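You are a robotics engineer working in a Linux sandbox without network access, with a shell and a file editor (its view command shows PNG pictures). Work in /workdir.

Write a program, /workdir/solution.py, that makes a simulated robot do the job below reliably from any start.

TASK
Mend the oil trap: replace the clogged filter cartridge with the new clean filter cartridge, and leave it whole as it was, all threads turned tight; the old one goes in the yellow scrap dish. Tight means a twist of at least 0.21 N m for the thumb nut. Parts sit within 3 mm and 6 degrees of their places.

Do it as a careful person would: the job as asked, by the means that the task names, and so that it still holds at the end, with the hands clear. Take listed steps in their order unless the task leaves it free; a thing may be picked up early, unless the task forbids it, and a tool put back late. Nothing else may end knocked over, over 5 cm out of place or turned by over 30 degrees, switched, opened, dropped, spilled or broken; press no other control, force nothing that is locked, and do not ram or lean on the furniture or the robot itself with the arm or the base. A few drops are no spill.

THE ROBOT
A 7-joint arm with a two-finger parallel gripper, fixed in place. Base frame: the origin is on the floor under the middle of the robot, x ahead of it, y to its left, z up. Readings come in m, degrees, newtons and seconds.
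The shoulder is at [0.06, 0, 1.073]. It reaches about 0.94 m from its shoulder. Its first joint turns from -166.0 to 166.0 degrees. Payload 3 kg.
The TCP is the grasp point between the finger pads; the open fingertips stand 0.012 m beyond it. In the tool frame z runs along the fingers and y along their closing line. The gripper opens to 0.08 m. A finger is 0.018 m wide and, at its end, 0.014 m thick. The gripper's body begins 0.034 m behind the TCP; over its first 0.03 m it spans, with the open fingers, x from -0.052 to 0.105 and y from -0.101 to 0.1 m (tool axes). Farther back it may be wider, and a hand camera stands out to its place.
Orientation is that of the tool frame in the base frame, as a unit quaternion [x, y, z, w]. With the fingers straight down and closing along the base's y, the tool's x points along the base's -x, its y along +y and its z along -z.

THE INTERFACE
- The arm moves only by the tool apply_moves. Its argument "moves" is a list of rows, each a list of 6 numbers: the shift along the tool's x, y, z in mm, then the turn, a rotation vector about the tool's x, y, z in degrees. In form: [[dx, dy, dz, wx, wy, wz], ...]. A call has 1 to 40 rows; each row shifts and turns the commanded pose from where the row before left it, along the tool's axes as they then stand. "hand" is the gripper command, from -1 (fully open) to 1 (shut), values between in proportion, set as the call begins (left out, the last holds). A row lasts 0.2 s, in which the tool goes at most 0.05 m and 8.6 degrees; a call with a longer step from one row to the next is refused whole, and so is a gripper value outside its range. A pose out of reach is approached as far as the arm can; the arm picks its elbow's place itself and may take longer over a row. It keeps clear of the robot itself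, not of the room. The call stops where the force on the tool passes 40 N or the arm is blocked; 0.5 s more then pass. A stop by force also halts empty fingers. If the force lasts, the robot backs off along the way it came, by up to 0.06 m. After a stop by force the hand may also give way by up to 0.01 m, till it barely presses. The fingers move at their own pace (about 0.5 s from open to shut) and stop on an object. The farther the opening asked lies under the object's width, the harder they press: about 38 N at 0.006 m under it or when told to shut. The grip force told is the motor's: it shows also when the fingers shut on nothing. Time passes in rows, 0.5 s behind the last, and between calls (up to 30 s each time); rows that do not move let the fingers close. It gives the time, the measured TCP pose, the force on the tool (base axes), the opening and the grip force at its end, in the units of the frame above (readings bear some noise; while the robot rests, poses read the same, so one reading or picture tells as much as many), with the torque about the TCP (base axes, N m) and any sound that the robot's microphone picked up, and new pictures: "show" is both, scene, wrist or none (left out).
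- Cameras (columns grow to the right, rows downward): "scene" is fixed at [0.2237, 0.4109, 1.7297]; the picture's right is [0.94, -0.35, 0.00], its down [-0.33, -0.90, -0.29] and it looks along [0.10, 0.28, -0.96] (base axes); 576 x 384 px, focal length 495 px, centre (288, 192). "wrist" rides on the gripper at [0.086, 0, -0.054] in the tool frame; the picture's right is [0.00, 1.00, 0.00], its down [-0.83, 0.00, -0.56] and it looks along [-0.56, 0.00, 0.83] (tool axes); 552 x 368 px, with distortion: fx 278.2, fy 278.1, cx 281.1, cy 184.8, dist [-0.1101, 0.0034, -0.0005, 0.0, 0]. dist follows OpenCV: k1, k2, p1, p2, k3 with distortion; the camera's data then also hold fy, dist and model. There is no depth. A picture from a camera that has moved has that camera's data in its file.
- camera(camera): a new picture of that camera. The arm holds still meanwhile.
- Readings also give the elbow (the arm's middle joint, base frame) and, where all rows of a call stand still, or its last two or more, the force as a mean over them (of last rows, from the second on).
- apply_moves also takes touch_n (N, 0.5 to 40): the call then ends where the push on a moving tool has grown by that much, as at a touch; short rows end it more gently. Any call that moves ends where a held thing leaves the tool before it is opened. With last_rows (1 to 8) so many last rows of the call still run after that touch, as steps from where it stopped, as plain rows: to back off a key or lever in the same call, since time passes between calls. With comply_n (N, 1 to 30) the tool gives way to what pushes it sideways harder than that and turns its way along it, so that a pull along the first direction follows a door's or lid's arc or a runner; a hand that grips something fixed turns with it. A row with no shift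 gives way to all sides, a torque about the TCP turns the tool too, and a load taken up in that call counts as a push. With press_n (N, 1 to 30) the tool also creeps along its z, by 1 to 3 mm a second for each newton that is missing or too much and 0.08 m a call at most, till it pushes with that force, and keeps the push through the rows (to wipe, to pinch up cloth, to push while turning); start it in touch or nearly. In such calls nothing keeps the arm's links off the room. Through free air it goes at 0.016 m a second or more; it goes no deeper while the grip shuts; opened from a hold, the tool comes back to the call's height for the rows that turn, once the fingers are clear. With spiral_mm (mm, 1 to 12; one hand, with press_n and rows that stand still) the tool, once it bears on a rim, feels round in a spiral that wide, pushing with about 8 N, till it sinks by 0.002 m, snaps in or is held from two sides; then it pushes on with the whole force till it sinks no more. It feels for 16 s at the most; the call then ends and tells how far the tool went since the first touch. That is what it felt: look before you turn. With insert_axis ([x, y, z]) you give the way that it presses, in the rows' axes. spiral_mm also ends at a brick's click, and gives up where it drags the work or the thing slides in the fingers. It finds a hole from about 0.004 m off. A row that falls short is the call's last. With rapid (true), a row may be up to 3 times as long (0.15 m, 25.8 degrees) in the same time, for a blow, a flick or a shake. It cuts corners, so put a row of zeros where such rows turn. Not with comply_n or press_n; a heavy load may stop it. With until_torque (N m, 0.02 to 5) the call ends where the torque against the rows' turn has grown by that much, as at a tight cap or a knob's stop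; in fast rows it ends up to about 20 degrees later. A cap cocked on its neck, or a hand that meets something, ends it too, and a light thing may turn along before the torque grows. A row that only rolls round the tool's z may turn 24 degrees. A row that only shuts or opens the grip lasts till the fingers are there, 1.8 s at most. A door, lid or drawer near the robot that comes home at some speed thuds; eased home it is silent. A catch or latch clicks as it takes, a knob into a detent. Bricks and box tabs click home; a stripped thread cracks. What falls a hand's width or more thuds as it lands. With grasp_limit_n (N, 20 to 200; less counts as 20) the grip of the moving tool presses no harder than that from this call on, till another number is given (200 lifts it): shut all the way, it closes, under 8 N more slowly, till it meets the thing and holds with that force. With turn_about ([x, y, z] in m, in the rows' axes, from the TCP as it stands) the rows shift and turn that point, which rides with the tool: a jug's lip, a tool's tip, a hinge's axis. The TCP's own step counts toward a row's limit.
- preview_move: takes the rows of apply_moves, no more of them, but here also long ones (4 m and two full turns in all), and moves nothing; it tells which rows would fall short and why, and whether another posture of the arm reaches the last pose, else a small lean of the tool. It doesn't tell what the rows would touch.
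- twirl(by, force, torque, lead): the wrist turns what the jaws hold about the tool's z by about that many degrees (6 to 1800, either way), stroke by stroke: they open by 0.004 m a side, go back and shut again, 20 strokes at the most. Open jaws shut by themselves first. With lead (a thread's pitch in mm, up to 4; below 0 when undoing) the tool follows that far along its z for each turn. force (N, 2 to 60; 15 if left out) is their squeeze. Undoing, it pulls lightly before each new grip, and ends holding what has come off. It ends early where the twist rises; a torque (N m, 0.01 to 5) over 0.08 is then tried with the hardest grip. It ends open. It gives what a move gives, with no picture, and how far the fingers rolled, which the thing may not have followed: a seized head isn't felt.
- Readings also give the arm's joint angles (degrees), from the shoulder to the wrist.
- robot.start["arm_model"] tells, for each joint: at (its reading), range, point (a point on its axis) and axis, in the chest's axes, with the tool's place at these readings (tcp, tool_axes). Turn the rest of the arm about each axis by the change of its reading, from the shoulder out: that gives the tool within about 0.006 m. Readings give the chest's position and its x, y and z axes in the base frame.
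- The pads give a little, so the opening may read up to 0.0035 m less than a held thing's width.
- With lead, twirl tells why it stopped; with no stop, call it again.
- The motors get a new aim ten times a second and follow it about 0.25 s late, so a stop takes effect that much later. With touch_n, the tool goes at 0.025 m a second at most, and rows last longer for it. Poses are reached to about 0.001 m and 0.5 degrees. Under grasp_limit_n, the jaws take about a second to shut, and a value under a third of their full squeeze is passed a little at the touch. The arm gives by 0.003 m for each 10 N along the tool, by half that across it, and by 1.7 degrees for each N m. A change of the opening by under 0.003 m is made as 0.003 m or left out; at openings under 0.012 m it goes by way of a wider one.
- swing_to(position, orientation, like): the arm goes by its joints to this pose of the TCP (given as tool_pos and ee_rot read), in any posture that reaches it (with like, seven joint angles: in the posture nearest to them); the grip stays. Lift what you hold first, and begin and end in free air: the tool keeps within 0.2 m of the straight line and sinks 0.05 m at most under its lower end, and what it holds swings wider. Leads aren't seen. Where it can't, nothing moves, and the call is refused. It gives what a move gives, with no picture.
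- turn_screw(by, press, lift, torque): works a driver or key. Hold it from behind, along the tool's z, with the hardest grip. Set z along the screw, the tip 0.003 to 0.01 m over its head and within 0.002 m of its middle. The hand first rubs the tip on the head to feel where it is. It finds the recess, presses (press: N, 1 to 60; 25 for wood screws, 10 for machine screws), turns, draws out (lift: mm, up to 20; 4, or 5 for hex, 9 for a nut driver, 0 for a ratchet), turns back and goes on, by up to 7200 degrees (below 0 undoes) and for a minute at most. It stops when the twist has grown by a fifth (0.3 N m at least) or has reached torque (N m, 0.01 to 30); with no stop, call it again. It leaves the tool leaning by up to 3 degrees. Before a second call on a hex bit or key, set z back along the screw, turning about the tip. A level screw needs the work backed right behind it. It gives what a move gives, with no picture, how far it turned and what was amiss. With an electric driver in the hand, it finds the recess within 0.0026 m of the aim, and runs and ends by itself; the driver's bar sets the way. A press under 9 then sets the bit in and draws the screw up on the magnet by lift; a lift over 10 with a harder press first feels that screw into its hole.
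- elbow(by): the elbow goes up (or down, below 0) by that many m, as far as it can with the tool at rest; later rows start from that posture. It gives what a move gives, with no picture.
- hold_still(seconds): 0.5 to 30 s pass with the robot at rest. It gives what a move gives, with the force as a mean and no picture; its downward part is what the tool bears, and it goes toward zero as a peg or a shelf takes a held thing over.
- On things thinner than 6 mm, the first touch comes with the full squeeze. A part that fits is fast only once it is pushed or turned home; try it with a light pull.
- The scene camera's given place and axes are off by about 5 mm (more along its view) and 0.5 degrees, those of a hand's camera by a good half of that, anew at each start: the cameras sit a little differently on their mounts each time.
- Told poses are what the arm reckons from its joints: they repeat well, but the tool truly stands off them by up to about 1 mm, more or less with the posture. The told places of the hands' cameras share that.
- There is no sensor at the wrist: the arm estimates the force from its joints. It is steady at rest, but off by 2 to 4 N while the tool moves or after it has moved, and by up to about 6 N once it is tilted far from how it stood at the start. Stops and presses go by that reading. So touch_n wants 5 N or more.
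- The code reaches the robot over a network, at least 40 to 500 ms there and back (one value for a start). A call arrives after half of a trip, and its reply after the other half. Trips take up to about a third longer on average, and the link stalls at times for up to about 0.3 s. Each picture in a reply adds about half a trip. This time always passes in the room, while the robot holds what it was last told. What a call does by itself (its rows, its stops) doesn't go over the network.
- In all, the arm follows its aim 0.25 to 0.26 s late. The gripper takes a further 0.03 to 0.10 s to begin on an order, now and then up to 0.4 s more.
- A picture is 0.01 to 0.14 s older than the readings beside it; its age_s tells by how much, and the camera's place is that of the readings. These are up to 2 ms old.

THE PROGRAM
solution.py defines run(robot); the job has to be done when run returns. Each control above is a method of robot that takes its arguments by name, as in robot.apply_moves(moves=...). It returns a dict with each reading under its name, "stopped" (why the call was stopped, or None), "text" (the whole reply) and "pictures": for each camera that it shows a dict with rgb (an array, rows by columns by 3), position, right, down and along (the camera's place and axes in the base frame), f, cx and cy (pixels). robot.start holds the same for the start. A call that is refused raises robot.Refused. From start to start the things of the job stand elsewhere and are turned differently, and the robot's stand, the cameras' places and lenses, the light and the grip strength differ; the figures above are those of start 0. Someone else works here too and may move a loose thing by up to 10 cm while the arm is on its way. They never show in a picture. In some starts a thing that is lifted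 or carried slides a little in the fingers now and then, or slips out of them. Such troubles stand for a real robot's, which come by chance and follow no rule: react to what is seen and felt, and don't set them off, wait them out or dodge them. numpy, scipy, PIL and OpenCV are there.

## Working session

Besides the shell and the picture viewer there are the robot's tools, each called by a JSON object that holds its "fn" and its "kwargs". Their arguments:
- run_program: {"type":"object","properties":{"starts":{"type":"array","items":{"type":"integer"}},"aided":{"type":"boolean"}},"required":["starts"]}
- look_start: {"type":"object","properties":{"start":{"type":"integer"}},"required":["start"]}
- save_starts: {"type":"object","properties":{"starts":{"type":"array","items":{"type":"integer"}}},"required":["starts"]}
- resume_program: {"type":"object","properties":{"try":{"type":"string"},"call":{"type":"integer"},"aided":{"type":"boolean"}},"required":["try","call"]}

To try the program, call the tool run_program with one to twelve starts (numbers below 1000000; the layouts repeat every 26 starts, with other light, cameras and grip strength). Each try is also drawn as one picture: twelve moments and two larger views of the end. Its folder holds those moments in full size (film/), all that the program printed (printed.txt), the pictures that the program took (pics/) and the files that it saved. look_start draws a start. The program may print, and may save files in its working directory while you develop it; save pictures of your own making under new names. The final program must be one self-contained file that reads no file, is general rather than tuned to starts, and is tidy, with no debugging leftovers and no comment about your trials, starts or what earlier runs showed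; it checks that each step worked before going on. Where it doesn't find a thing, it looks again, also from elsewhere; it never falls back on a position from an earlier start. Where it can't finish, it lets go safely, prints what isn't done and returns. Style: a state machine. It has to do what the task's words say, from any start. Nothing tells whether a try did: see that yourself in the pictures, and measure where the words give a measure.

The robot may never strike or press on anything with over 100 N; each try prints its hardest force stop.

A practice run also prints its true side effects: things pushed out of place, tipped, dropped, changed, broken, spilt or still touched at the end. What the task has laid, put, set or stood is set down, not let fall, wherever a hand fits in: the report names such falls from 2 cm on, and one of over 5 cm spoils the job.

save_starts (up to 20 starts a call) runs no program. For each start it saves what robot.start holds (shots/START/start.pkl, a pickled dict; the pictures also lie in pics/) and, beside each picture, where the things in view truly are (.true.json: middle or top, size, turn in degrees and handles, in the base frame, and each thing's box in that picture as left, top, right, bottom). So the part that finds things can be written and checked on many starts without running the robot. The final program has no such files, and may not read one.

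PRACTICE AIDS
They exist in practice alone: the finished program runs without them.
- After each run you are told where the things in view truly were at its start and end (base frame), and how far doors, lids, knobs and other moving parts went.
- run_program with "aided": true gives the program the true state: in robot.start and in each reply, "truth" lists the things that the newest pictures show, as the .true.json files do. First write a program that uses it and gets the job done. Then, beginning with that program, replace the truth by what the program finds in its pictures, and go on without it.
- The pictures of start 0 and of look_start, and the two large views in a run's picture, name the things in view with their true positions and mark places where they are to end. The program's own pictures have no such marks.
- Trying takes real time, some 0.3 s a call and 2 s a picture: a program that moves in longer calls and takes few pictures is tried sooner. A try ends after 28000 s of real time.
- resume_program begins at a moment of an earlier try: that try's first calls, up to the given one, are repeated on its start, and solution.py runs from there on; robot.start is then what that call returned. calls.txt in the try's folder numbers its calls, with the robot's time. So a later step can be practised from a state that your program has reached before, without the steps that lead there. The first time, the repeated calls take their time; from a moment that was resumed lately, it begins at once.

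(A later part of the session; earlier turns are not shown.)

```bash
cd /workdir && cat src/a_geom.py src/b_parts.py src/c_view.py
```

```text
from contextlib import contextmanager, suppress
from copy import copy
from enum import Enum
from functools import cache, cached_property
from itertools import islice, product

import cv2
import numpy as np
from scipy.spatial.transform import Rotation


# ------------------------------------------------------------------ geometry

UP = np.array([0.0, 0.0, 1.0])


def turn(axis, degrees):
    return Rotation.from_euler(axis, degrees, degrees=True).as_matrix()


def frame(position=(0, 0, 0), axes=np.eye(3)):
    pose = np.eye(4)
    pose[:3, :3], pose[:3, 3] = axes, position
    return pose


def upright(x, y, z, yaw=0.0):
    return frame((x, y, z), turn("z", yaw))


def nudge(step):
    """The pose of a shift (m) and a rotation vector (degrees)."""
    return frame(step[:3], Rotation.from_rotvec(step[3:], degrees=True).as_matrix())


def inverse(pose):
    return frame(-pose[:3, :3].T @ pose[:3, 3], pose[:3, :3].T)


def step_between(pose, other):
    step = inverse(pose) @ other
    return np.r_[step[:3, 3], Rotation.from_matrix(step[:3, :3]).as_rotvec(degrees=True)]


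def blend(pose, other, share):
    return pose @ nudge(step_between(pose, other) * share)


def close_by(pose, other, distance=0.008, angle=8):
    step = step_between(pose, other)
    return length(step[:3]) < distance and length(step[3:]) < angle


def carry(pose, points):
    return np.asarray(points) @ pose[:3, :3].T + pose[:3, 3]


def carry_all(poses, points):
    return np.einsum("nij,pj->npi", poses[:, :3, :3], points, optimize=True) + poses[:, None, :3, 3]


def raised(pose, height):
    return frame(UP * height) @ pose


def length(vectors):
    return np.linalg.norm(vectors, axis=-1)


def bearing(vector):
    return np.degrees(np.arctan2(vector[1], vector[0]))


def wrap(degrees, period=360.0):
    return (degrees + period / 2) % period - period / 2


def lean(pose):
    """Degrees between a pose's z axis and the vertical."""
    return np.degrees(np.arccos(np.clip(pose[2, 2], -1, 1)))


class Solid:
    """A prism along z over a rounded rectangle: a box, a cylinder or a tray."""

    def __init__(self, foot, top, half=(0, 0), radius=0.0, at=(0, 0)):
        self.foot, self.top, self.radius = foot, top, radius
        self.half, self.at = np.array(half, float), np.array(at, float)

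    def moved(self, shift):
        return Solid(self.foot + shift[2], self.top + shift[2], self.half, self.radius, self.at + shift[:2])

    def beside(self, points):
        out = np.abs(points[..., :2] - self.at) - self.half
        return length(np.maximum(out, 0)) + np.minimum(out.max(-1), 0) - self.radius

    def distance(self, points):
        return np.maximum(self.beside(points), np.maximum(self.foot - points[..., 2], points[..., 2] - self.top))

    def hides(self, points, eye, margin):
        """Whether the prism, grown by a margin, lies between the points and the eye."""
        ways = eye - points + 1e-9
        ends = (np.array([self.foot - margin, self.top + margin]) - points[:, 2:]) / ways[:, 2:]
        level = length(ways[:, :2])
        nearest = ((self.at - points[:, :2]) * ways[:, :2]).sum(1) / level ** 2
        reach = (length(self.half) + self.radius + margin) / level
        first = np.max([ends.min(1), nearest - reach, 0.001 / length(ways)], 0)
        last = np.min([ends.max(1), nearest + reach, np.ones(len(points))], 0)
        path = points + np.linspace(first, last, 11)[..., None] * ways
        return (first < last) & (self.beside(path) < margin).any(0)

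    def rim(self, z, spacing):
        """Line pieces (middle, direction) round the prism at a height."""
        middles, ways = [], []
        for quarter in range(4):
            spin = turn("z", 90 * quarter)[:2, :2]
            across, along = np.roll(self.half, quarter)
            for share in shares(2 * along, spacing):
                middles.append(spin @ (across + self.radius, along * (2 * share - 1)))
                ways.append(spin[:, 1])
            for share in shares(self.radius * np.pi / 2, spacing):
                out = turn("z", 90 * share)[:2, :2]
                middles.append(spin @ ((across, along) + self.radius * out[:, 0]))
                ways.append(spin @ out[:, 1])
        return np.insert(np.array(middles) + self.at, 2, z, 1), np.insert(np.array(ways), 2, 0, 1)

    def flanks(self, eye, spacing):
        """Line pieces of the two sides that bound a cylinder as seen from the eye."""
        sight = eye[:2] - self.at
        swing = np.degrees(np.arccos(min(1.0, self.radius / length(sight))))
        middles = [(*(self.at + self.radius * turn("z", bearing(sight) + side * swing)[:2, 0]),
                    self.foot + share * (self.top - self.foot))
                   for side in (-1, 1) for share in shares(self.top - self.foot, spacing)]
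        return np.array(middles), np.tile(UP, (len(middles), 1))


def shares(span, spacing):
    count = int(np.ceil(span / spacing))
    return (np.arange(count) + 0.5) / max(count, 1)


class Shape:
    """The solids that a thing fills, and the edges and the colour by which a camera knows it."""

    def __init__(self, solids, lines=(), flanks=(), spots=(), paint=None, glass=False, crisp=0.85):
        self.solids, self.lines, self.flanks = solids, list(lines), flanks
        self.spots, self.paint, self.glass = np.array(spots), paint, glass
        self.crisp = crisp  # the support that a good picture gives its outline
        self.round = bool(flanks)
        self.height = max(solid.top for solid in solids)
        self.middle = UP * (self.height + min(solid.foot for solid in solids)) / 2
        self.span = max(length(np.abs(solid.at) + solid.half) + solid.radius for solid in solids)
        self.half_width = max(solid.half[1] + solid.radius for solid in solids)

    @cached_property
    def skin(self):
        return np.vstack([solid.rim(z, 0.008)[0] for solid in self.solids
                          for z in np.linspace(solid.foot, solid.top, 2 + int((solid.top - solid.foot) / 0.025))])

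    def lies(self, pose):
        """Whether it is on its side at a pose."""
        return lean(pose) > 45 if self.round else abs(pose[2, 1]) > abs(pose[2, 2])

    def flipped(self, pose):
        return pose @ frame(2 * self.middle, turn("y", 180))

    def levelled(self, pose):
        """A pose, turned about the shape's middle until it stands or lies level."""
        upward = pose[:3, 2]
        if self.lies(pose):
            upward = UP - pose[2, 2] * pose[:3, 2] if self.round else pose[2, 1] * pose[:3, 1]
        pivot = frame(carry(pose, self.middle), turn("z", bearing(upward)))
        return pivot @ frame(axes=turn("y", -bearing((upward[2], length(upward[:2]))))) @ inverse(pivot) @ pose

    def with_part(self, shape, place, outlined):
        """This shape with an upright part on it, whose edges may count as its own."""
        whole = copy(self)
        whole.solids = self.solids + [solid.moved(place[:3, 3]) for solid in shape.solids]
        if outlined:
            whole.lines = self.lines + [(carry(place, points), ways @ place[:3, :3].T) for points, ways in shape.lines]
        return whole

    def distance(self, points):
        return np.min([solid.distance(points) for solid in self.solids], axis=0)

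    def hides(self, points, eye, margin=-0.0002):
        """Whether the shape lies between the points and the eye (all in its own frame)."""
        return np.any([solid.hides(points, eye, margin) for solid in self.solids], axis=0)

    def edges(self, eye):
        """The edge pieces that show from the eye; of glass only the outer contour."""
        pieces = self.lines + [solid.flanks(eye, 0.002) for solid in self.flanks]
        points, ways = (np.vstack(column) for column in zip(*pieces))
        keep = ~self.hides(points, eye)
        if self.glass:
            keep &= ~self.hides(points, 2 * points - eye)
        return points[keep], ways[keep]


def gap(shape, pose, other, other_pose):
    """The room between two shapes; below 0 where they overlap."""
    between = inverse(other_pose) @ pose
    return min(other.distance(carry(between, shape.skin)).min(),
               shape.distance(carry(inverse(between), other.skin)).min())


def underside(shape, pose):
    return carry(pose, shape.skin)[:, 2].min()


# ----------------------------------------------------------------- the things
# Each thing's frame stands in the middle of its foot; lengths are in metres.

def ramp(value, low, high):
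    return np.clip((value - low) / (high - low), 0, 1)


def tones(rgb):
    """Brightness, blueness and greenness of colours."""
    red, green, blue = np.moveaxis(np.log(rgb + 6.0), -1, 0)
    return rgb[..., 1], blue - red, green - (red + blue) / 2


def slate(light, blue, green):
    return ramp(blue, -0.12, -0.02) * ramp(blue, 0.75, 0.6) * ramp(light, 165, 145) * ramp(light, 40, 55) \
        * ramp(np.abs(green), 0.12, 0.08)


def cobalt(light, blue, green):
    return ramp(blue, 0.1, 0.55) * ramp(light, 35, 50)


def yellow(light, blue, green):
    return ramp(green, 0.13, 0.22) * ramp(blue, -0.3, -0.5)


def pale(light, blue, green):
    return ramp(light, 85, 130) * ramp(blue, -0.5, -0.35) * ramp(np.abs(green), 0.12, 0.07)


def charcoal(light, blue, green):
    return ramp(light, 150, 120) * ramp(blue, 0.2, 0.05) * ramp(blue, -0.55, -0.4) * ramp(np.abs(green), 0.14, 0.08)


def ashen(light, blue, green):
    return ramp(light, 15, 30) * ramp(blue, 0.2, 0.08) * ramp(blue, -0.6, -0.45) * ramp(np.abs(green), 0.13, 0.08)


def smoky(light, blue, green):
    return ramp(blue, -0.45, -0.3) * ramp(light, 200, 170) * ramp(light, 30, 45) * ramp(green, -0.08, 0.03)


def brown(light, blue, green):
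    return ramp(blue, -0.1, -0.3) * ramp(green, 0.2, 0.13)


def mint(light, blue, green):
    return ramp(green, 0.06, 0.1) * ramp(blue, -0.55, -0.45)


def ring(radius, z, spacing=0.002, at=(0, 0)):
    return Solid(z, z, radius=radius, at=at).rim(z, spacing)


def patch(half_x, half_y, z, count=(4, 3)):
    return [(x, y, z) for x in np.linspace(-half_x, half_x, count[0]) for y in np.linspace(-half_y, half_y, count[1])]


BOARD_TOP = 0.728
BOARD_THICKNESS = 0.008
STUD_SPACING = 0.056
STUD_TOP = 0.117
BLOCK_TOP = 0.0344
RECESS_FLOOR = 0.027
BAR_SEAT = 0.093
NUT_SEAT = 0.105
THREAD_LENGTH = 0.007
THREAD_PITCH = 0.00125
DISH_FLOOR = 0.004
FINGERTIP = 0.012


def board_shape():
    slab = Solid(-BOARD_THICKNESS, 0, (0.25, 0.155))
    return Shape([slab], [slab.rim(0, 0.01)], spots=patch(0.235, 0.14, 0, (9, 6)), paint=slate)


def leaflet_shape():
    """The leaflet leans back from its foot, behind the board; the board's y points away from the robot."""
    return Shape([Solid(0, top, (0.25, 0.01), at=(0, y)) for y, top in ((0.01, 0.04), (0.035, 0.11), (0.065, 0.26))])


def base_shape():
    block = Solid(0, BLOCK_TOP, (0.078, 0.046))
    barbs = Solid(0.01, 0.026, (0.101, 0.007))
    studs = [Solid(BLOCK_TOP, STUD_TOP, radius=0.004, at=(side * STUD_SPACING, 0)) for side in (-1, 1)]
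    lines = [block.rim(BLOCK_TOP, 0.003), block.rim(0, 0.006), ring(0.0305, BLOCK_TOP, 0.004)]
    return Shape([block, barbs, *studs], lines, spots=patch(0.06, 0.037, BLOCK_TOP, (4, 2)), paint=pale, crisp=0.75)


def bar_shape():
    bar = Solid(0, 0.012, (0.071, 0.013))
    holes = [ring(0.0058, 0.012, 0.0015, (side * STUD_SPACING, 0)) for side in (-1, 1)]
    return Shape([bar], [bar.rim(0.012, 0.002), bar.rim(0, 0.003), *holes], spots=patch(0.035, 0.007, 0.012, (5, 2)),
                 paint=cobalt)


def nut_shape():
    head, hub = Solid(0.005, 0.015, radius=0.0141), Solid(0, 0.005, radius=0.008)
    return Shape([head, hub], [head.rim(0.015, 0.0015), head.rim(0.005, 0.002), ring(0.0045, 0.015, 0.001)], [head],
                 ring(0.009, 0.015, 0.008)[0], charcoal, crisp=0.58)


def cartridge_shape(paint):
    caps = [Solid(0, 0.0033, radius=0.0189), Solid(0.0467, 0.05, radius=0.0189)]
    pleats = Solid(0.0033, 0.0467, radius=0.0183)
    lines = [ring(0.0189, z) for z in (0, 0.0467, 0.05)] + [ring(0.0073, z) for z in (0, 0.05)]
    spots = np.vstack([ring(0.011, z, 0.02)[0] for z in (0.012, 0.03, 0.046)])
    return Shape([*caps, pleats], lines, [pleats], spots, paint, crisp=0.6)


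def bowl_shape():
    wall, crown = Solid(0, 0.0615, radius=0.029), Solid(0.0615, 0.066, radius=0.0255)
    lines = [wall.rim(0, 0.002), wall.rim(wall.top, 0.002), crown.rim(crown.top, 0.002)]
    spots = np.vstack([ring(0.018, z, 0.02)[0] for z in (0.015, 0.035, 0.055)])
    return Shape([wall, crown], lines, [wall], spots, smoky, glass=True, crisp=0.36)


def dish_shape():
    tray = Solid(0, 0.024, (0.032, 0.047), 0.018)
    return Shape([tray], [tray.rim(0.024, 0.004)], spots=patch(0.025, 0.04, 0.016), paint=yellow)


def finger_solids(opening):
    """Each finger steps outward from its pad toward the gripper's body."""
    steps = ((-0.005, FINGERTIP, 0, 0.0137), (-0.012, -0.005, 0.009, 0.0195), (-0.019, -0.012, 0.012, 0.024),
             (-0.034, -0.019, 0.004, 0.027))
    return [Solid(foot, top, (0.009, (far - near) / 2), at=(0, side * (opening + near + far) / 2))
            for side in (-1, 1) for foot, top, near, far in steps]


@cache
def hand_shape(opening):
    body = Solid(-0.11, -0.035, (0.018, 0.09), 0.01)
    plug = Solid(-0.11, -0.05, (0.012, 0.017), at=(-0.04, 0))
    camera = Solid(-0.11, -0.05, (0.038, 0.016), at=(0.067, 0))
    wrist = Solid(-0.25, -0.11, radius=0.06)
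    return Shape([*finger_solids(opening), body, plug, camera, wrist])


BOARD, BASE, BAR, NUT, BOWL, DISH = board_shape(), base_shape(), bar_shape(), nut_shape(), bowl_shape(), dish_shape()
CLEAN, CLOGGED, LEAFLET = cartridge_shape(ashen), cartridge_shape(brown), leaflet_shape()
PEG = Shape([Solid(0, 0.006, radius=0.012, at=(0.162, -0.07))])  # in the board's frame


# -------------------------------------------------------------------- seeing

EDGE_CONTRAST = 6.0  # grey levels across 2 px at which an edge counts half


def grain_of(rgb):
    """The direction of the edges at each pixel, as a doubled angle of length up to 1."""
    dx, dy = (cv2.Sobel(rgb, cv2.CV_32F, *order, scale=0.25) for order in ((1, 0), (0, 1)))
    xx, yy, xy = (dx * dx).sum(2), (dy * dy).sum(2), (dx * dy).sum(2)
    return cv2.GaussianBlur(np.dstack([xx - yy, 2 * xy]) / (xx + yy + 2 * EDGE_CONTRAST ** 2)[..., None], (0, 0), 1.2)


class View:
    """A picture with its camera's place and lens."""

    def __init__(self, picture):
        self.rgb = cv2.GaussianBlur(picture["rgb"].astype(np.float32), (0, 0), 0.7)
        self.grain = grain_of(self.rgb)
        axes = Rotation.from_matrix(np.column_stack([picture[key] for key in ("right", "down", "along")]))
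        self.pose = frame(picture["position"], axes.as_matrix())
        self.focal = np.array([picture["f"], picture.get("fy", picture["f"])])
        self.centre = np.array([picture["cx"], picture["cy"]])
        self.dist = np.array(picture.get("dist", np.zeros(5)))
        self.gain = 1.0  # makes up for a picture that is too dark or too bright

    def shrunk(self, scale):
        """The same view with fewer pixels."""
        if scale > 0.95:
            return self
        small = copy(self)
        small.rgb = cv2.resize(self.rgb, None, fx=scale, fy=scale, interpolation=cv2.INTER_AREA)
        small.focal, small.centre = self.focal * scale, (self.centre + 0.5) * scale - 0.5
        small.grain = grain_of(small.rgb)
        return small

    def pixels(self, points):
        """Where points given in the camera's own frame show; far outside if they cannot."""
        depth = np.maximum(points[..., 2], 1e-4)
        x, y = points[..., 0] / depth, points[..., 1] / depth
        k1, k2, p1, p2, k3 = self.dist
        r2 = x * x + y * y
        gain = np.where(r2 < 2.4, 1 + r2 * (k1 + r2 * (k2 + r2 * k3)), 9.0)
        bent = (x * gain + 2 * p1 * x * y + p2 * (r2 + 2 * x * x), y * gain + p1 * (r2 + 2 * y * y) + 2 * p2 * x * y)
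        return np.stack(bent, -1) * self.focal + self.centre

    def project(self, points):
        return self.pixels(carry(inverse(self.pose), points))

    def covers(self, pixels, margin=2):
        rows, columns = self.rgb.shape[:2]
        return ((pixels >= margin) & (pixels <= (columns - 1 - margin, rows - 1 - margin))).all(-1)

    def sample(self, pixels, image=None):
        """The picture (or an image like it) at a table of pixels; 0 outside."""
        where = np.clip(pixels, -9, 9999).astype(np.float32)
        return cv2.remap(self.rgb if image is None else image, where, None, cv2.INTER_LINEAR)

    def painted(self, paint):
        """How well each pixel's colour goes with a paint, from 0 to 1."""
        return paint(*tones(self.rgb * self.gain)).astype(np.float32)

    @cached_property
    def mat(self):
        return self.painted(mint)

    def likeness(self, points, ways):
        """How well the picture shows each row of a table of edge pieces (in the camera's frame), up to 1."""
        pixels = self.pixels(points)
        dx, dy = np.moveaxis(self.pixels(points + 1e-4 * ways) - pixels, -1, 0)
        grain, size = self.sample(pixels, self.grain), np.hypot(dx, dy) + 1e-9
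        shown = np.maximum((size * self.covers(pixels, 0)).sum(1), 0.6 * np.median(size, 1) * size.shape[1])
        return ((grain[..., 0] * (dy * dy - dx * dx) - grain[..., 1] * 2 * dx * dy) / size).sum(1) / shown

    def stands_out(self, shape, seen):
        """For poses in the camera's frame: how far the shape's colour differs from the ground round it as it should.
        Glass tints the board greener and the mat bluer."""
        inner = np.median(self.sample(self.pixels(carry_all(seen, shape.spots))), 1)[:, None]
        circle = ring(1.1 * np.hypot(shape.span, shape.middle[2]), 0, 0.012)[0]
        outer = self.sample(self.pixels(carry_all(seen, shape.middle[None]) + circle))
        if shape.glass:
            (_, blue, green), (_, ground_blue, ground_green) = tones(inner), tones(outer)
            greener = ramp(green - ground_green, 0.008, 0.022) * ramp(green - ground_green, 0.12, 0.08)
            bluer = ramp(blue - ground_blue, 0.1, 0.2) * ramp(np.minimum(green, ground_green), 0.08, 0.12)
            return ramp(np.maximum(greener, bluer).mean(1), 0.1, 0.55)
        ratio = np.log((outer + 6) / (inner + 6))
        shade = ratio.mean(-1, keepdims=True)
        return ramp(length(ratio - shade) + 0.25 * np.abs(shade[..., 0]), 0.06, 0.12).mean(1) ** 2


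class Sighting:
    """One thing in one picture; placed(x) is its pose in the camera's frame for the unknowns x."""

    def __init__(self, view, shape, placed, blockers=()):
        self.view, self.shape, self.placed, self.blockers = view, shape, placed, blockers

    def outline(self, x):
        """The edge points in plain view, with their pixels and the normals there."""
        pose = self.placed(x)
        points, ways = self.shape.edges(inverse(pose)[:3, 3])
        pixels = self.view.pixels(carry(pose, points))
        along = self.view.pixels(carry(pose, points + 1e-4 * ways)) - pixels
        keep = self.view.covers(pixels, 4)
        for shape, place in self.blockers:
            into = inverse(place)
            keep &= ~shape.hides(carry(into @ pose, points), into[:3, 3], 0.0008)
        normals = along[:, ::-1] * (1, -1) / (length(along)[:, None] + 1e-9)
        self.share = keep.mean()
        return points[keep], ways[keep], pixels[keep], normals[keep]

    def contrast(self, pixels, normals, offsets):
        """How fast the colour changes across the outline, at these offsets (px) from it."""
        across = np.r_[offsets[0] - 1, offsets[0] - 0.5, offsets, offsets[-1] + 0.5, offsets[-1] + 1]
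        line = pixels[:, None] + across[:, None] * normals[:, None]
        sideways = (normals[:, ::-1] * (1, -1))[:, None]
        colours = sum(self.view.sample(line + shift * sideways) for shift in (-1.5, 0, 1.5)) / 3
        return length(colours[:, 4:] - colours[:, :-4])

    def measure(self, x, reach):
        """Pairs the outline with the likeliest picture edge within reach (px)."""
        self.points, self.ways, pixels, self.normals = self.outline(x)
        self.found, self.trust = pixels, np.zeros(len(pixels))
        if not len(pixels):
            return
        offsets = np.arange(-reach - 0.5, reach + 0.6, 0.5)
        change = self.contrast(pixels, self.normals, offsets)
        before, here, after = change[:, :-2], change[:, 1:-1], change[:, 2:]
        merit = (here >= before) * (here > after) * here ** 2 / (here ** 2 + EDGE_CONTRAST ** 2)
        best = np.arange(len(pixels)), np.argmax(merit * np.exp(-(offsets[1:-1] / reach) ** 2), 1)
        bend = np.minimum(before[best] - 2 * here[best] + after[best], -1e-6)
        offset = offsets[1:-1][best[1]] + np.clip(0.25 * (before[best] - after[best]) / bend, -0.25, 0.25)
        self.found, self.trust = pixels + offset[:, None] * self.normals, merit[best]

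    def misfit(self, x):
        return ((self.view.pixels(carry(self.placed(x), self.points)) - self.found) * self.normals).sum(1)

    def support(self, x):
        """How well the picture bears out the visible outline, up to 1."""
        if self.share < 0.25:
            return 0.0
        pose = self.placed(x)
        return float(self.view.likeness(carry(pose, self.points)[None], self.ways[None] @ pose[:3, :3].T)[0])


def fit(sightings, spread, reaches=(6, 4, 2, 2), start=None):
    """The unknowns that lay the outlines on the picture edges; spread is how far each may be from 0."""
    spread = np.array(spread, float)
    x = np.zeros(len(spread)) if start is None else np.array(start, float)

    def misfits(at):
        return np.concatenate([sighting.misfit(at) for sighting in sightings])

    for reach in reaches:
        for sighting in sightings:
            sighting.measure(x, reach)
        trust = np.concatenate([sighting.trust for sighting in sightings])
        misfit = misfits(x)
        slopes = np.column_stack([(misfits(x + step) - misfit) * 100 for step in np.diag(spread / 100)])
        change = np.zeros(len(x))
        for _ in range(8):
            weight = trust / (1 + ((misfit + slopes @ change) / (0.4 * reach)) ** 2) ** 2
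            change = -np.linalg.solve(slopes.T @ (slopes * weight[:, None]) + np.eye(len(x)),
                                      slopes.T @ (weight * misfit) + x / spread)
        x = x + change * spread
    return x
```

```bash
cd /workdir && cat src/d_find.py src/e_arm.py
```

```text
def spun(poses, degrees):
    """The poses, each turned about its own z by its angle."""
    turns = np.tile(np.eye(4), (len(poses), 1, 1))
    turns[:, :3, :3] = Rotation.from_rotvec(np.outer(degrees, UP), degrees=True).as_matrix()
    return poses @ turns


def grid(centre, reach, step):
    """Points on a level disc."""
    line = step * np.arange(-(reach // step), reach // step + 1)
    shifts = np.stack(np.meshgrid(line, line, 0), -1).reshape(-1, 3)
    return centre + shifts[length(shifts) <= reach]


def posed(points, attitudes):
    """Poses at each of the points, turned like each of the attitudes."""
    poses = np.tile(attitudes, (len(points), 1, 1, 1))
    poses[:, :, :3, 3] = points[:, None]
    return poses.reshape(-1, 4, 4)


def yawed(angles, axes=np.eye(3)):
    """Poses at the origin: the axes, turned about the vertical by each of the angles."""
    return np.array([frame(axes=turn("z", angle) @ axes) for angle in angles])


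def in_batches(rate, items):
    """Rates many items a batch at a time, to spare memory."""
    return np.concatenate([rate(some) for some in np.array_split(items, len(items) // 2000 + 1)])


def likeliest(view, shape, shifts, stances, count=5, spacing=0.005, outlined=True):
    """Weighs each of the stances, moved by each of the shifts. Gives the poses at which the picture looks most like
    the shape, no two of them close together."""
    stances, painted = np.array(stances), view.painted(shape.paint)

    def poses(picks):
        moved = stances[picks % len(stances)]
        moved[:, :3, 3] += shifts[picks // len(stances)]
        return moved

    def eyes(picks):
        moved = poses(picks)
        return np.einsum("nji,nj->ni", moved[:, :3, :3], view.pose[:3, 3] - moved[:, :3, 3])

    def as_seen(picks):
        seen = inverse(view.pose) @ poses(picks)
        return spun(seen, bearing(eyes(picks).T)) if shape.round else seen

    def shown(picks):
        return view.covers(view.project(carry_all(poses(picks), shape.middle[None])[:, 0]), 0)

    def by_colour(picks):
        seen = as_seen(picks)
        pixels = view.pixels(carry_all(seen, shape.spots))
        share = view.sample(pixels, painted).sum(1) / np.maximum(view.covers(pixels, 0).sum(1), 0.8 * len(shape.spots))
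        return share * view.stands_out(shape, seen) if shape.glass else share

    def by_outline(picks):
        seen = as_seen(picks)
        return view.likeness(carry_all(seen, points), carry_all(seen, ways) - seen[:, None, :3, 3])

    kept = np.flatnonzero(in_batches(shown, np.arange(len(shifts) * len(stances))))
    if not len(kept):
        return []
    score = in_batches(by_colour, kept)
    if outlined:
        sights = in_batches(eyes, kept)
        eye = np.median(sights, 0)
        if shape.round:
            eye = np.array([np.median(length(sights[:, :2])), 0, eye[2]])
        points, ways = (part[::max(1, len(part) // 70)] for part in shape.edges(eye))
        best = np.argsort(-score)[:max(1, np.sum(score > 0.6 * score.max()))]
        kept, score = kept[best], score[best] * in_batches(by_outline, kept[best])
    found, feet = [], in_batches(lambda picks: poses(picks)[:, :3, 3].copy(), kept)
    while len(found) < count and score.max() > 0:
        found.extend(poses(kept[[score.argmax()]]))
        score[length(feet - found[-1][:3, 3]) < spacing] = 0
    return found


def tumbles(shape):
    """Attitudes in which a shape leans every way."""
    if shape.round:
        return np.vstack([yawed(360 * shares(1 + 360 * np.sin(np.radians(tilt)), 15), turn("zy", (90, tilt)))
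                          for tilt in range(0, 91, 15)])
    return np.vstack([yawed(360 * shares(360 * np.cos(np.radians(slope)), 7), turn("xy", (roll, slope)))
                      for slope in range(4, 70, 8) for roll in (-45, 0, 45, 90)])


def likeliest_tumbled(views, shape, middles, count=16):
    """Weighs all attitudes at those of the middles that have the shape's colour. Gives the poses at which all the
    pictures look most like the shape."""
    core = copy(shape)
    core.spots = shape.middle + 0.004 * np.vstack([np.eye(3), -np.eye(3)])
    painted = [view.painted(shape.paint) for view in views]

    def by_colour(poses, spots):
        return np.mean([view.sample(view.project(carry_all(poses, spots)), paint).mean(1)
                        for view, paint in zip(views, painted)], 0)

    def as_blob(poses):
        return by_colour(poses, core.spots) * np.mean([view.stands_out(core, inverse(view.pose) @ poses)
                                                       for view in views], 0)

    def by_outline(poses, view):
        seen = inverse(view.pose) @ poses
        points, ways = (part[::max(1, len(part) // 50)] for part in shape.edges(inverse(seen[0])[:3, 3]))
        return view.likeness(carry_all(seen, points), carry_all(seen, ways) - seen[:, None, :3, 3])

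    middles = middles[np.argsort(-in_batches(as_blob, posed(middles - shape.middle, yawed([0]))))[:1000]]
    rated = []
    for attitude in tumbles(shape):
        poses = posed(middles, [attitude]) @ frame(-shape.middle)
        colour = by_colour(poses, shape.spots)
        best = np.argsort(-colour, kind="stable")[:500 if shape.round else 40]
        score = colour[best] * np.mean([by_outline(poses[best], view) for view in views], 0)
        rated.append((score.max(), poses[best[score.argmax()]]))
    return [pose for _, pose in sorted(rated, key=lambda pair: -pair[0])[:count]]


def settle_in(looks, shape, pose):
    """Support and pose of a shape's best fit near a pose, in several views with their blockers; it may turn any way."""
    pivot = pose @ frame(shape.middle)

    def placed(view):
        return lambda x: inverse(view.pose) @ pivot @ nudge(x) @ frame(-shape.middle)

    sightings = [Sighting(view, shape, placed(view), [(other, inverse(view.pose) @ place) for other, place in blockers])
                 for view, blockers in looks]
    x = fit(sightings, [0.005] * 3 + [15, 15, 1e-7 if shape.round else 15], (6, 5, 4, 3, 2, 2))
    supports = sorted(sighting.support(x) for sighting in sightings)
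    return np.mean(supports[-2:]), pivot @ nudge(x) @ frame(-shape.middle)


def settle(view, shape, pose, spread, axes=np.eye(3), blockers=(), reaches=(5, 3, 2)):
    """Support and pose of a shape's best fit near a pose; it may shift along and turn about the axes by spread."""
    pivot = frame(carry(pose, shape.middle), axes)
    into, rest = inverse(view.pose), inverse(pivot) @ pose
    sighting = Sighting(view, shape, lambda x: into @ pivot @ nudge(x) @ rest,
                        [(other, into @ place) for other, place in blockers])
    x = fit([sighting], np.maximum(spread, 1e-7), reaches)
    return sighting.support(x), pivot @ nudge(x) @ rest


# ------------------------------------------------------------------- the arm

SHOULDER = np.array([0.06, 0.0, 1.073])
UPPER_ARM, FOREARM = 0.327, 0.393
DOWN = np.diag([-1.0, 1.0, -1.0])
STILL = [0.0] * 6
ROW_UNITS = np.array([1000, 1000, 1000, 1, 1, 1])
FULL_OPENING = 0.08
ROLL_RANGE = (-90, 180)  # headings that the last joint can hold, counted from the arm's own bearing
# Postures: the tool's place (outward and up from the shoulder), and the angles of shoulder, elbow and wrist.
PLAIN = (0.52, 0.0), (-8, 128, 60)
FOLDED = (0.096, 0.332), (-60, 110, 130)


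class Trouble(Exception):
    """A step did not work out."""


def tool_axes(heading, pitch=0.0):
    """The tool pointing down with its camera looking along a heading; pitch raises the camera."""
    return turn("z", heading) @ DOWN @ turn("y", pitch)


def azimuth(point):
    return bearing(point - SHOULDER)


def radius(points):
    return length((points - SHOULDER)[..., :2])


def heading_of(tool):
    return bearing(tool[:3, 1]) - 90


def roll_of(tool):
    middle = np.mean(ROLL_RANGE)
    return middle + wrap(heading_of(tool) - azimuth(tool[:3, 3]) - middle)


def span_to(tool):
    """The way from the shoulder to the wrist, along the tool's axis and across it."""
    shoulder = carry(inverse(tool), SHOULDER)
    return np.array([-shoulder[2] - 0.207, length(shoulder[:2]) - 0.088])


def overreach(tool):
    """How far a pose of the tool lies beyond the stretched arm."""
    return length(span_to(tool)) - 0.712


def backbend(tool):
    """Degrees by which the hand is bent outward from the forearm."""
    span = length(span_to(tool))
    return np.degrees(np.arccos(min(1, (FOREARM ** 2 + span ** 2 - UPPER_ARM ** 2) / (2 * FOREARM * span)))) \
        - bearing(span_to(tool))


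def drawn_in(tool):
    """The pose itself, or the next one toward the robot that is in reach."""
    return frame(-max(0, overreach(tool)) * 1.1 * turn("z", azimuth(tool[:3, 3]))[:, 0]) @ tool


def in_reach(tool):
    return overreach(tool) <= 0 and backbend(tool) < 12 and lean(tool) > 114 \
        and ROLL_RANGE[0] <= roll_of(tool) <= ROLL_RANGE[1]


def row_between(pose, other):
    return (step_between(pose, other) * ROW_UNITS).tolist()


def rows_between(start, goal, step):
    """Rows along a straight line, turning the way round that the last joint allows."""
    begin, end = (azimuth(pose[:3, 3]) + roll_of(pose) for pose in (start, goal))
    end = begin + wrap(end - begin) if close_by(start, goal, np.inf, 20) else end
    tilt = turn("z", -begin) @ start[:3, :3]
    swing = Rotation.from_matrix(tilt.T @ turn("z", -end) @ goal[:3, :3]).as_rotvec(degrees=True)
    shift = (goal - start)[:3, 3]
    count = int(max(length(shift) / step, (abs(end - begin) + length(swing)) / 8)) + 1
    poses = [frame(start[:3, 3] + share * shift, turn("z", begin + share * (end - begin)) @ tilt)
             @ nudge(np.r_[0, 0, 0, share * swing]) for share in np.arange(1, count) / count]
    poses = [start, *(map(drawn_in, poses) if step > 0.01 else poses), goal]
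    return [row_between(*pair) for pair in zip(poses, poses[1:])]


class Arm:
    """The moves of the arm and the gripper; aim is the commanded pose and pose the measured one."""

    def __init__(self, robot):
        self.robot = robot
        self.note(robot.start)
        self.aim = self.pose
        self.cramped = False  # whether its posture has kept the arm from a pose

    def note(self, reading):
        self.reading = reading
        self.pose = frame(reading["tool_pos"], Rotation.from_quat(reading["ee_rot"]).as_matrix())
        self.width = reading["width"]
        last_joint = reading["joint angles"][-1]
        self.roll = wrap(roll_of(self.pose) + last_joint) - last_joint

    def send(self, rows, **options):
        """Runs the rows; tells whether none of them was stopped."""
        for first in range(0, len(rows), 40):
            self.note(self.robot.apply_moves(moves=rows[first:first + 40], **options))
            self.cramped |= "out of reach" in self.reading["text"]
            if self.reading["stopped"] or "press_n" in options:
                self.aim = self.pose
                return not self.reading["stopped"]
        for row in rows:
            self.aim = self.aim @ nudge(row / ROW_UNITS)
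        return True

    def rows_through(self, poses, step):
        """Rows from the aim through the poses, with a pause at each corner."""
        rows = []
        for start, goal in zip([self.aim, *poses], poses):
            rows += [STILL] * 2 * bool(rows) + rows_between(start, goal, step)
        return rows

    def trim(self):
        """The arm follows its aim with some play; in free air, half of the difference is taken for drift."""
        self.aim = blend(self.aim, self.pose, 0.5)

    def go(self, *poses, step=0.035):
        """Goes through free air."""
        free = self.send(self.rows_through(poses, step))
        if free and not close_by(self.pose, poses[-1], 0.0015, 1):
            self.aim = self.pose
            free = self.send(self.rows_through(poses[-1:], 0.01))
        if not free or not close_by(self.pose, poses[-1], 0.004, 3):
            self.aim = self.pose
            raise Trouble(f"the arm did not get where it was sent ({self.reading['stopped'] or 'out of reach'})")
        self.cramped = False
        self.trim()

    def swing(self, way, posture):
        """Goes by the joints into a posture that points along a bearing; tells whether there was a way."""
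        (out, up), (shoulder, elbow, wrist) = posture
        roll = np.clip(roll_of(self.pose), 0, 90)
        axes = Rotation.from_matrix(turn("z", way + roll - heading_of(self.pose)) @ self.pose[:3, :3])
        try:
            self.note(self.robot.swing_to(position=(SHOULDER + turn("z", way) @ (out, 0, up)).tolist(),
                                          orientation=axes.as_quat().tolist(),
                                          like=[way, shoulder, 0, elbow, 0, wrist, -roll]))
        except self.robot.Refused:
            return False
        self.aim = self.pose
        return True

    def straighten(self, way):
        """Swings the arm from a high pose into its plain posture, pointing along a bearing. Where the camera's
        mast bars the way, the arm folds up over its shoulder to get past it."""
        self.cramped = False
        if not self.swing(way, PLAIN) \
                and any(self.swing(azimuth(self.pose[:3, 3]) + aside, FOLDED) for aside in (0, 25, -25)):
            self.swing(way, PLAIN)

    def feel(self, goal, force=7, slow=0.0):
        """Goes until something is touched, the last stretch slowly; tells whether it was."""
        for _ in range(3):
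            shift = (self.aim - goal)[:3, 3]
            near = frame(shift * min(1.0, slow / max(length(shift), 1e-9))) @ goal
            if not self.send(rows_between(self.aim, near, 0.005) + rows_between(near, goal, 0.002), touch_n=force):
                return True
            if close_by(self.pose, goal, 0.006):
                self.trim()
                return False
            self.aim = self.pose
        return True

    def fingers(self, opening, squeeze=200, then=()):
        """Sets the opening, waits for the fingers, and then runs the rows."""
        return self.send([STILL, *then], hand=max(-1, 1 - 2 * opening / FULL_OPENING), grasp_limit_n=squeeze)

    def rolling(self, degrees, rise=0.0):
        """Rows that turn the tool about its own axis, anticlockwise from above, and raise it."""
        count = int(abs(degrees) / 24.001) + 1
        return [[0.0, 0.0, float(-rise * 1000 / count), 0.0, 0.0, float(-degrees / count)]] * count
```

```bash
cd /workdir && cat src/f_bench.py
```

```text
# ----------------------------------------------------------------- the bench

HAND_ROOM = 0.005  # the least room that a planned pose leaves round the hand
MAT_MARGIN = 0.075  # the mat under the board shows round it by this much at most
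LEAFLET_FOOT = 0.19  # the leaflet stands at least this far behind the board's middle
LYING = turn("y", 90) @ turn("z", 90)
STAND_UP_PITCH = -28.0
RIM_CLEARANCE = 0.0145  # a fallen thing may be gripped by its ends this much higher, as over the dish's rim
PUSH_OPENING, PUSH_LIFT, PUSH_STROKE = 0.04, 0.008, 0.03  # with which a finger pushes the bar over
BAR_OFFSETS = (0, 0.03, -0.03, 0.05, -0.05)  # from its middle, at which the loose bar may be gripped or touched
ROLLS = np.arange(ROLL_RANGE[0] + 5, ROLL_RANGE[1], 10)  # that are tried where the hand is free to turn


def thinned(places):
    """The first places, and ever fewer of the later ones."""
    return places[np.unique(np.geomspace(1, len(places) + 1, 150).astype(int))[:-1] - 1]


def nearest_first(places, here):
    turned = np.abs(wrap(bearing(places[:, :3, 0].T) - bearing(here[:3, 0])))
    return places[np.argsort(length((places - here)[:, :3, 3]) + 0.0007 * turned)]


class Thing:
    """A thing of the job. It rests on the bench, sits on the trap or is in the hand."""

    def __init__(self, name, shape, width=0.0, grip_height=0.0, seat=None, squeeze=200):
        self.name, self.shape, self.width, self.grip_height = name, shape, width, grip_height
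        self.seat, self.squeeze = None if seat is None else frame(seat), squeeze
        self.holder, self.local = None, None
        self.fallen_at = None  # where it has dropped out of the fingers
        self.outlined = not shape.glass  # whether its edges tell where the trap is, as they do until it is taken off

    @property
    def pose(self):
        """None as long as the thing has not been seen."""
        if self.holder is None:
            return self.local
        return None if self.holder.pose is None else self.holder.pose @ self.local

    @property
    def middle(self):
        return carry(self.pose, self.shape.middle)

    @property
    def lying(self):
        return self.shape.lies(self.pose)

    @property
    def askew(self):
        return not close_by(self.pose, self.shape.levelled(self.pose), np.inf, 5)

    @property
    def fallen(self):
        return self.fallen_at is not None

    @property
    def tumbled(self):
        """Whether it is looked for in all attitudes; glass shows too faintly for that."""
        return self.fallen and not self.shape.glass

    def is_endwise(self, tool):
        """Whether the fingers of a tool close on its end faces."""
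        return abs(tool[:3, 1] @ self.pose[:3, 2]) > 0.7

    def width_for(self, tool):
        return self.shape.height if self.is_endwise(tool) else self.width

    def opening_for(self, tool):
        return min(FULL_OPENING, self.width_for(tool) + (0.019 if self.shape.glass else 0.014))

    def follow(self, tool, pose):
        """Where a tool belongs now that was placed for the thing at another pose."""
        if self.shape.round and not self.lying:
            return frame((self.pose - pose)[:3, 3]) @ tool
        return self.pose @ inverse(pose) @ tool

    def put(self, pose, holder=None):
        self.holder, self.local = holder, pose if holder is None else inverse(holder.pose) @ pose

    @contextmanager
    def supposed_at(self, place):
        actual = self.holder, self.local
        self.put(place)
        yield
        self.holder, self.local = actual

    def is_part_of(self, thing):
        return thing is self or thing is self.holder


class Bench:
    """What is known of the things, and the choice of grips and places that this allows."""

    def __init__(self):
        self.board = Thing("board", BOARD)
        self.dish = Thing("scrap dish", DISH)
        self.trap = Thing("oil trap", BASE, 0.026, BAR_SEAT + 0.0135)
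        self.clean = Thing("clean cartridge", CLEAN, 0.038, 0.041, UP * RECESS_FLOOR, 25)
        self.clogged = Thing("clogged cartridge", CLOGGED, 0.038, 0.041, UP * RECESS_FLOOR, 25)
        self.bowl = Thing("bowl", BOWL, 0.058, 0.049, UP * RECESS_FLOOR, 25)
        self.bar = Thing("clamp bar", BAR, 0.026, 0.0135, UP * BAR_SEAT)
        self.nuts = [Thing(name, NUT, 0.028, 0.0145, (side * STUD_SPACING, 0, NUT_SEAT))
                     for name, side in (("first thumb nut", -1), ("second thumb nut", 1))]
        for part in (self.clogged, self.bowl, self.bar, *self.nuts):
            part.holder, part.local = self.trap, part.seat
        self.things = [self.dish, self.trap, self.clean, self.clogged, self.bowl, self.bar, *self.nuts]
        self.mat_views = []
        self.blocked = []  # shapes and poses at which setting a thing down has failed
        self.barred = []  # leaning poses of the tool that the arm could not get into

    def others(self, thing):
        """The shapes and poses of all known things but this one and its parts."""
        return [(other.shape, other.pose) for other in self.things
                if not other.is_part_of(thing) and other.pose is not None]

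    def whole(self, thing):
        """A thing's shape with the parts that sit on it."""
        shape = thing.shape
        for part in self.things:
            if part.holder is thing:
                shape = shape.with_part(part.shape, part.local, part.outlined)
        return shape

    def fixtures(self, thing):
        """The board's peg, and the leaflet as near as it can be with the thing in front of it."""
        foot = LEAFLET_FOOT
        if thing.holder is None and thing.pose is not None:
            foot = max(foot, carry(inverse(self.board.pose) @ thing.pose, thing.shape.skin)[:, 1].max() + 0.006)
        return [(PEG, self.board.pose), (LEAFLET, self.board.pose @ frame((0, foot, 0)))]

    def obstacles(self, thing):
        """What a thing and the hand at it keep clear of, with the clogged cartridge's future place."""
        to_come = self.dish_places()[:1] if self.clogged.holder is self.trap and thing is not self.clogged else []
        return self.others(thing) + self.fixtures(thing) + [(CLOGGED, place) for place in to_come]

    def inside(self, thing, points):
        """How far inside a thing's footprint the points lie."""
        return -thing.shape.solids[0].beside(carry(inverse(thing.pose), points))

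    def floor(self, points, thing=None):
        """The height of what a thing would stand on at these points."""
        height = BOARD_TOP - BOARD_THICKNESS * (self.inside(self.board, points) < -0.008)
        if thing not in (None, self.dish, self.trap):
            ledges = [(self.trap, BLOCK_TOP), (self.bar, BAR.height)] * thing.fallen
            for support, top in [(self.dish, DISH_FLOOR), *ledges]:
                if support.pose is not None and support is not thing:
                    height = np.where(self.inside(support, points) > 0, support.pose[2, 3] + top, height)
        return height

    def bed(self, thing):
        """Takes a thing that seems nearly level for level, and one that seems nearly on the floor for on it."""
        if not thing.askew:
            pose = thing.shape.levelled(thing.pose)
            height = underside(thing.shape, pose) - self.floor(thing.middle, thing)
            thing.put(raised(pose, -height * (abs(height) < 0.004)))

    def on_mat(self, points):
        """Whether a picture has shown the bare mat at these points."""
        return np.max([view.sample(view.project(points), view.mat) for view in self.mat_views], 0) > 0.5

    def room(self, thing, tool, opening=None):
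        """The room round the open hand at a thing, counted up to 2 cm."""
        hand = hand_shape(opening or thing.opening_for(tool))
        skin = carry(tool, hand.skin)
        behind_tips = skin[hand.skin[:, 2] < -0.03]
        gaps = [gap(hand, tool, shape, pose) for shape, pose in [*self.obstacles(thing), (BOARD, self.board.pose)]
                if carry(pose, shape.skin)[:, 2].max() > skin[:, 2].min()
                and length((pose - tool)[:2, 3]) < shape.span + 0.16]
        return min(0.02, (behind_tips[:, 2] - self.floor(behind_tips)).min(), *gaps)

    def roomiest(self, thing, tools, roll=45, opening=None):
        """Those poses of the tool that are in reach and leave room, the best first."""
        rated = [(self.room(thing, tool, opening), tool) for tool in tools
                 if in_reach(tool) and not any(close_by(tool, barred, 0.08, 20) for barred in self.barred)]
        rated.sort(key=lambda pair: abs(roll_of(pair[1]) - roll) * 2e-5 - pair[0])
        return [tool for room, tool in rated if room >= HAND_ROOM]

    def grip(self, thing, heading, pitch):
        """The tool's pose for gripping a thing; a lying one is taken near its top or by both ends, by the upright
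        hand with the fingertips higher than the board's peg. The hand tilts with a thing that is askew."""
        shape, axes, level = thing.shape, tool_axes(heading, pitch), thing.shape.levelled(thing.pose)
        if thing.lying:
            above_axis = 0.0025 if abs(pitch) > 5 and shape.round else max(0.0025, 0.0235 - shape.half_width)
            along = shape.middle if thing.is_endwise(axes) else (shape.height - 0.017) * UP
            point = carry(level, along) - above_axis * axes[:, 2]
        else:
            point = level[:3, 3] + max(thing.grip_height, 0.0135 + 0.009 * abs(np.sin(np.radians(pitch)))) * UP
        return thing.pose @ inverse(level) @ frame(point, axes)

    def grips(self, thing, steepest=40):
        """The grips that a thing allows where it is, the most upright first."""
        level, shifts = thing.shape.levelled(thing.pose), [np.zeros(3)]
        if not thing.shape.round:
            headings = bearing(level[:3, 0]) + np.array([0, 180])
        elif thing.lying:
            headings = bearing(level[:3, 2]) + np.arange(0, 360, 180 if thing.shape.glass else 90)
        else:
            headings = azimuth(thing.middle) + ROLLS
        if thing is self.bar and thing.holder is None:
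            shifts = np.outer(BAR_OFFSETS, thing.pose[:3, 0])
        for pitch, shift in product(range(0, (10 if thing is self.trap else steepest) + 1, 10), shifts):
            tools = [frame(shift) @ self.grip(thing, heading, way) for heading in headings for way in {pitch, -pitch}]
            higher = [raised(tool, RIM_CLEARANCE) for tool in tools
                      if thing.fallen and thing.is_endwise(tool) and thing.shape.half_width > RIM_CLEARANCE]
            yield from (tool for tool in self.roomiest(thing, tools) or self.roomiest(thing, higher)
                        if gap(hand_shape(thing.opening_for(tool)), tool, thing.shape, thing.pose) > 0.003)

    def touches(self, thing):
        """The poses at which one fingertip of the wide open hand lies on a thing, the most upright first."""
        for pitch, offset in product((0, 20, -20, 40, -40, 55), [0] if thing.shape.round else BAR_OFFSETS):
            top, headings = carry(thing.pose, (offset, 0, thing.shape.height)), azimuth(thing.middle) + ROLLS
            if thing.lying:
                top = thing.middle + offset * thing.pose[:3, 0] + thing.shape.half_width * UP
            if thing.lying and thing.shape.round:
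                headings = bearing(thing.pose[:3, 2]) + np.arange(0, 360, 180 if pitch else 10)
            tips = [(-0.009 * np.sign(pitch), side * (FULL_OPENING / 2 + 0.007), FINGERTIP) for side in (-1, 1)]
            tools = [frame(top, tool_axes(heading, pitch)) @ inverse(frame(tip))
                     for heading in headings for tip in tips]
            yield from self.roomiest(thing, tools, opening=FULL_OPENING)[:12]

    def standing_grips(self, thing):
        """The grip, if there is one, from which a quarter turn of the hand stands a lying, round thing up."""
        if not (thing.lying and thing.shape.round):
            return []
        return self.roomiest(thing, [self.grip(thing, bearing(-thing.pose[:3, 2]), STAND_UP_PITCH)])

    def push_over(self, thing):
        """Where the stroke of the open hand begins and ends that tips the bar from its edge on to its underside, and
        where the bar then lies; None where there is no room for that."""
        if thing is not self.bar or thing.holder or not thing.lying or self.propped(thing):
            return None
        shape, way = thing.shape, -thing.pose[:3, 2]
        place = upright(*thing.pose[:3, 3] + shape.half_width * (way - UP), bearing(thing.pose[:3, 0]))
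        if self.footing(shape, carry(place, shape.skin)[None])[0] > 0.02 \
                and all(gap(shape, place, *obstacle) > 0.012 for obstacle in self.obstacles(thing)):
            for grip in self.grips(thing, 0):
                stroke = [frame(PUSH_LIFT * UP + share * PUSH_STROKE * way) @ grip for share in (0, 1)]
                if len(self.roomiest(thing, stroke, opening=PUSH_OPENING)) == 2:
                    return *stroke, place
        return None

    def laying_grips(self, thing):
        """The grips from which a quarter turn of the hand lays a standing thing down."""
        headings = azimuth(thing.middle) + ROLLS
        return self.roomiest(thing, [self.grip(thing, heading, STAND_UP_PITCH + 90) for heading in headings])

    def propped(self, thing):
        """Whether a loose thing has come to rest on something else, or leaning against it."""
        return thing.askew or underside(thing.shape, thing.pose) > self.floor(thing.middle) + DISH_FLOOR + 0.006

    def handy(self, thing):
        """Whether a thing stands where the upright hand can take it."""
        return not thing.lying and not self.propped(thing) and next(self.grips(thing, 0), None) is not None

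    def holds(self, thing, held, goal, roll=45):
        """The tool's poses that bring a thing, held so, to a goal; the best first."""
        spins = [0]
        if thing.shape.round and lean(goal) < 45:
            spins = roll - roll_of(goal @ inverse(held)) + np.arange(0, 360, 10)
        tools = goal @ yawed(spins) @ inverse(held)
        return self.roomiest(thing, tools, roll, thing.opening_for(thing.pose @ inverse(held)))

    def hold_like(self, thing, goal, tool):
        """The hold nearest to this pose of the tool that brings a held thing to a goal."""
        if thing.shape.round and lean(goal) < 45:
            goal = goal @ upright(0, 0, 0, heading_of(tool) - heading_of(goal @ inverse(thing.local)))
        return goal @ inverse(thing.local)

    def footing(self, shape, outlines):
        """The room that the edges of the board, or of the mat, leave round each of a shape's outlines. On the mat,
        it counts for less toward the table's edge."""
        depth = self.inside(self.board, outlines)
        surroundings = outlines + 0.012 * (outlines - outlines.mean(1, keepdims=True)) / shape.span
        surroundings[..., 2] = BOARD_TOP - BOARD_THICKNESS
        on_mat = (depth.max(1) < -0.01) & (depth.min(1) > -MAT_MARGIN) & self.on_mat(surroundings).all(1)
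        return np.where(on_mat, 0.021 + 0.1 * (MAT_MARGIN + depth.min(1)), np.minimum(0.05, 3 * depth.min(1)))

    def places(self, thing, lying=False, taken=()):
        """Free, level places for a thing on the board or the mat, the roomiest first."""
        shape = thing.shape
        points = grid(self.board.pose[:3, 3], 0.36, 0.01)
        points[:, 2] = self.floor(points)
        points = points[(radius(points) > 0.4) & (radius(points) < 0.78)]
        turns = [0] if shape.round and not lying else range(0, 360, 15)
        places = posed(points, yawed(turns, LYING if lying else np.eye(3)))
        if lying:
            places = frame(UP * shape.half_width) @ places @ frame(-shape.middle)
        skin = shape.skin[::len(shape.skin) // 24]
        room = in_batches(lambda some: self.footing(shape, carry_all(some, skin)), places)
        places, room = places[room > 0.02], room[room > 0.02]
        outline = carry_all(places, skin)
        for other, pose in [*self.obstacles(thing), *self.blocked, *taken]:
            points = carry(inverse(pose), outline)
            for solid in other.solids:
                room = np.minimum(room, (solid.distance if lean(pose) > 45 else solid.beside)(points).min(1))
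        far = np.maximum(radius(places[:, :3, 3]) - 0.7, 0)
        order = np.argsort(0.01 * length((places - self.trap.pose)[:, :2, 3]) + 0.3 * far - room)
        return places[order[room[order] > 0.012]]

    def parking(self, thing, lying=False):
        """Places for a held thing that leave room for the parts still to come off, and for the clean cartridge."""
        taken = []
        for part in (self.bar, self.bowl):
            if part.holder is self.trap:
                taken += [(part.shape, place) for place in self.places(part, taken=taken)[:1]]
        waiting = self.clean.holder is None and self.clean.pose is not None and self.handy(self.clean)
        for places in (self.places(thing, lying, taken), self.places(thing, lying)):
            for place in thinned(places):
                tools = self.holds(thing, thing.local, place, roll_of(thing.holder.pose))
                with thing.supposed_at(place):
                    usable = tools and self.room(thing, tools[0]) > 2 * HAND_ROOM \
                        and (not lying or self.standing_grips(thing) or self.push_over(thing)) \
                        and (not waiting or self.handy(self.clean))
                if usable:
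                    yield place

    def dish_places(self):
        """Places for a cartridge on the dish's floor: standing, from its middle toward the robot, or else lying."""
        inward = -turn("z", azimuth(self.dish.middle))[:, 0]
        feet = self.dish.pose[:3, 3] + DISH_FLOOR * UP + np.outer([0, 0.01, 0.02, 0.03], inward)
        lying = posed(feet[:1] + CLOGGED.half_width * UP, yawed(range(0, 360, 45), LYING)) @ frame(-CLOGGED.middle)
        return [frame(foot) for foot in feet if self.inside(self.dish, foot) > 0.032] + [*lying]

    def stud_reach(self, pose):
        return radius(carry(pose, [nut.seat[:3, 3] for nut in self.nuts])).max()

    def way_is_free(self, thing, place, fixed=()):
        """Whether a thing can go straight to a place without coming closer to the other things or the fixed ones."""
        path = [blend(thing.pose, place, share) for share in np.linspace(0, 1, 7)]
        for other in [*self.others(thing), *fixed]:
            gaps = [gap(thing.shape, pose, *other) for pose in path]
            if gaps[-1] < 0.003 or min(gaps) < min(0.008, gaps[0], gaps[-1]) - 0.001:
                return False
        return True

    def can_slide(self, thing, place):
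        """Whether a thing can slide straight to a place, staying on the board or on the mat."""
        depth, present = (self.inside(self.board, carry(pose, thing.shape.skin)).min() for pose in (place, thing.pose))
        if underside(thing.shape, place) > BOARD_TOP - BOARD_THICKNESS / 2:
            return depth > min(0, present) and self.inside(self.board, carry(place, thing.shape.middle)) > 0.01 \
                and self.way_is_free(thing, place, self.fixtures(thing))
        return depth > -MAT_MARGIN and self.way_is_free(thing, place, [*self.fixtures(thing), (BOARD, self.board.pose)])

    def trap_place(self):
        """The nearest place for the trap at which both nuts are well in reach."""
        here, footprint = self.trap.pose, BASE.solids[0].rim(0, 0.02)[0]
        for place in nearest_first(posed(grid(here[:3, 3], 0.16, 0.01), yawed(range(-24, 25, 8), here[:3, :3])), here):
            if self.stud_reach(place) < 0.78 and self.inside(self.board, carry(place, footprint)).min() > 0.003 \
                    and all(gap(BASE, place, *obstacle) > 0.02 for obstacle in self.obstacles(self.trap)) \
                    and self.way_is_free(self.trap, place):
                return place
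        raise Trouble("there is no free place for the trap within reach")

    def way_out(self, thing):
        """A touch on a thing's top, and the nearest place where it is easily gripped to which that can draw it.
        A lying thing is drawn lengthways, so that it does not roll."""
        here, touches = thing.pose, [*islice(self.touches(thing), 40)]
        points = grid(here[:3, 3], 0.15, 0.012)
        if thing.lying and thing.shape.round:
            points = carry(here, np.outer(np.arange(-0.15, 0.15, 0.008), UP))
        for place in nearest_first(posed(points, [here]), here):
            if touches and self.can_slide(thing, place):
                with thing.supposed_at(place):
                    room = max((self.room(thing, grip) for grip in self.grips(thing, 40 * thing.lying)), default=0)
                if room > (1.4 if thing.lying else 2) * HAND_ROOM:
                    shifts = [frame((place - here)[:3, 3] * share) for share in np.linspace(1, 0.1, 7)]
                    for touch in touches:
                        if all(self.roomiest(thing, [shift @ touch], opening=FULL_OPENING) for shift in shifts):
                            return touch, place
        raise Trouble(f"the hand cannot get at the {thing.name}")
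```

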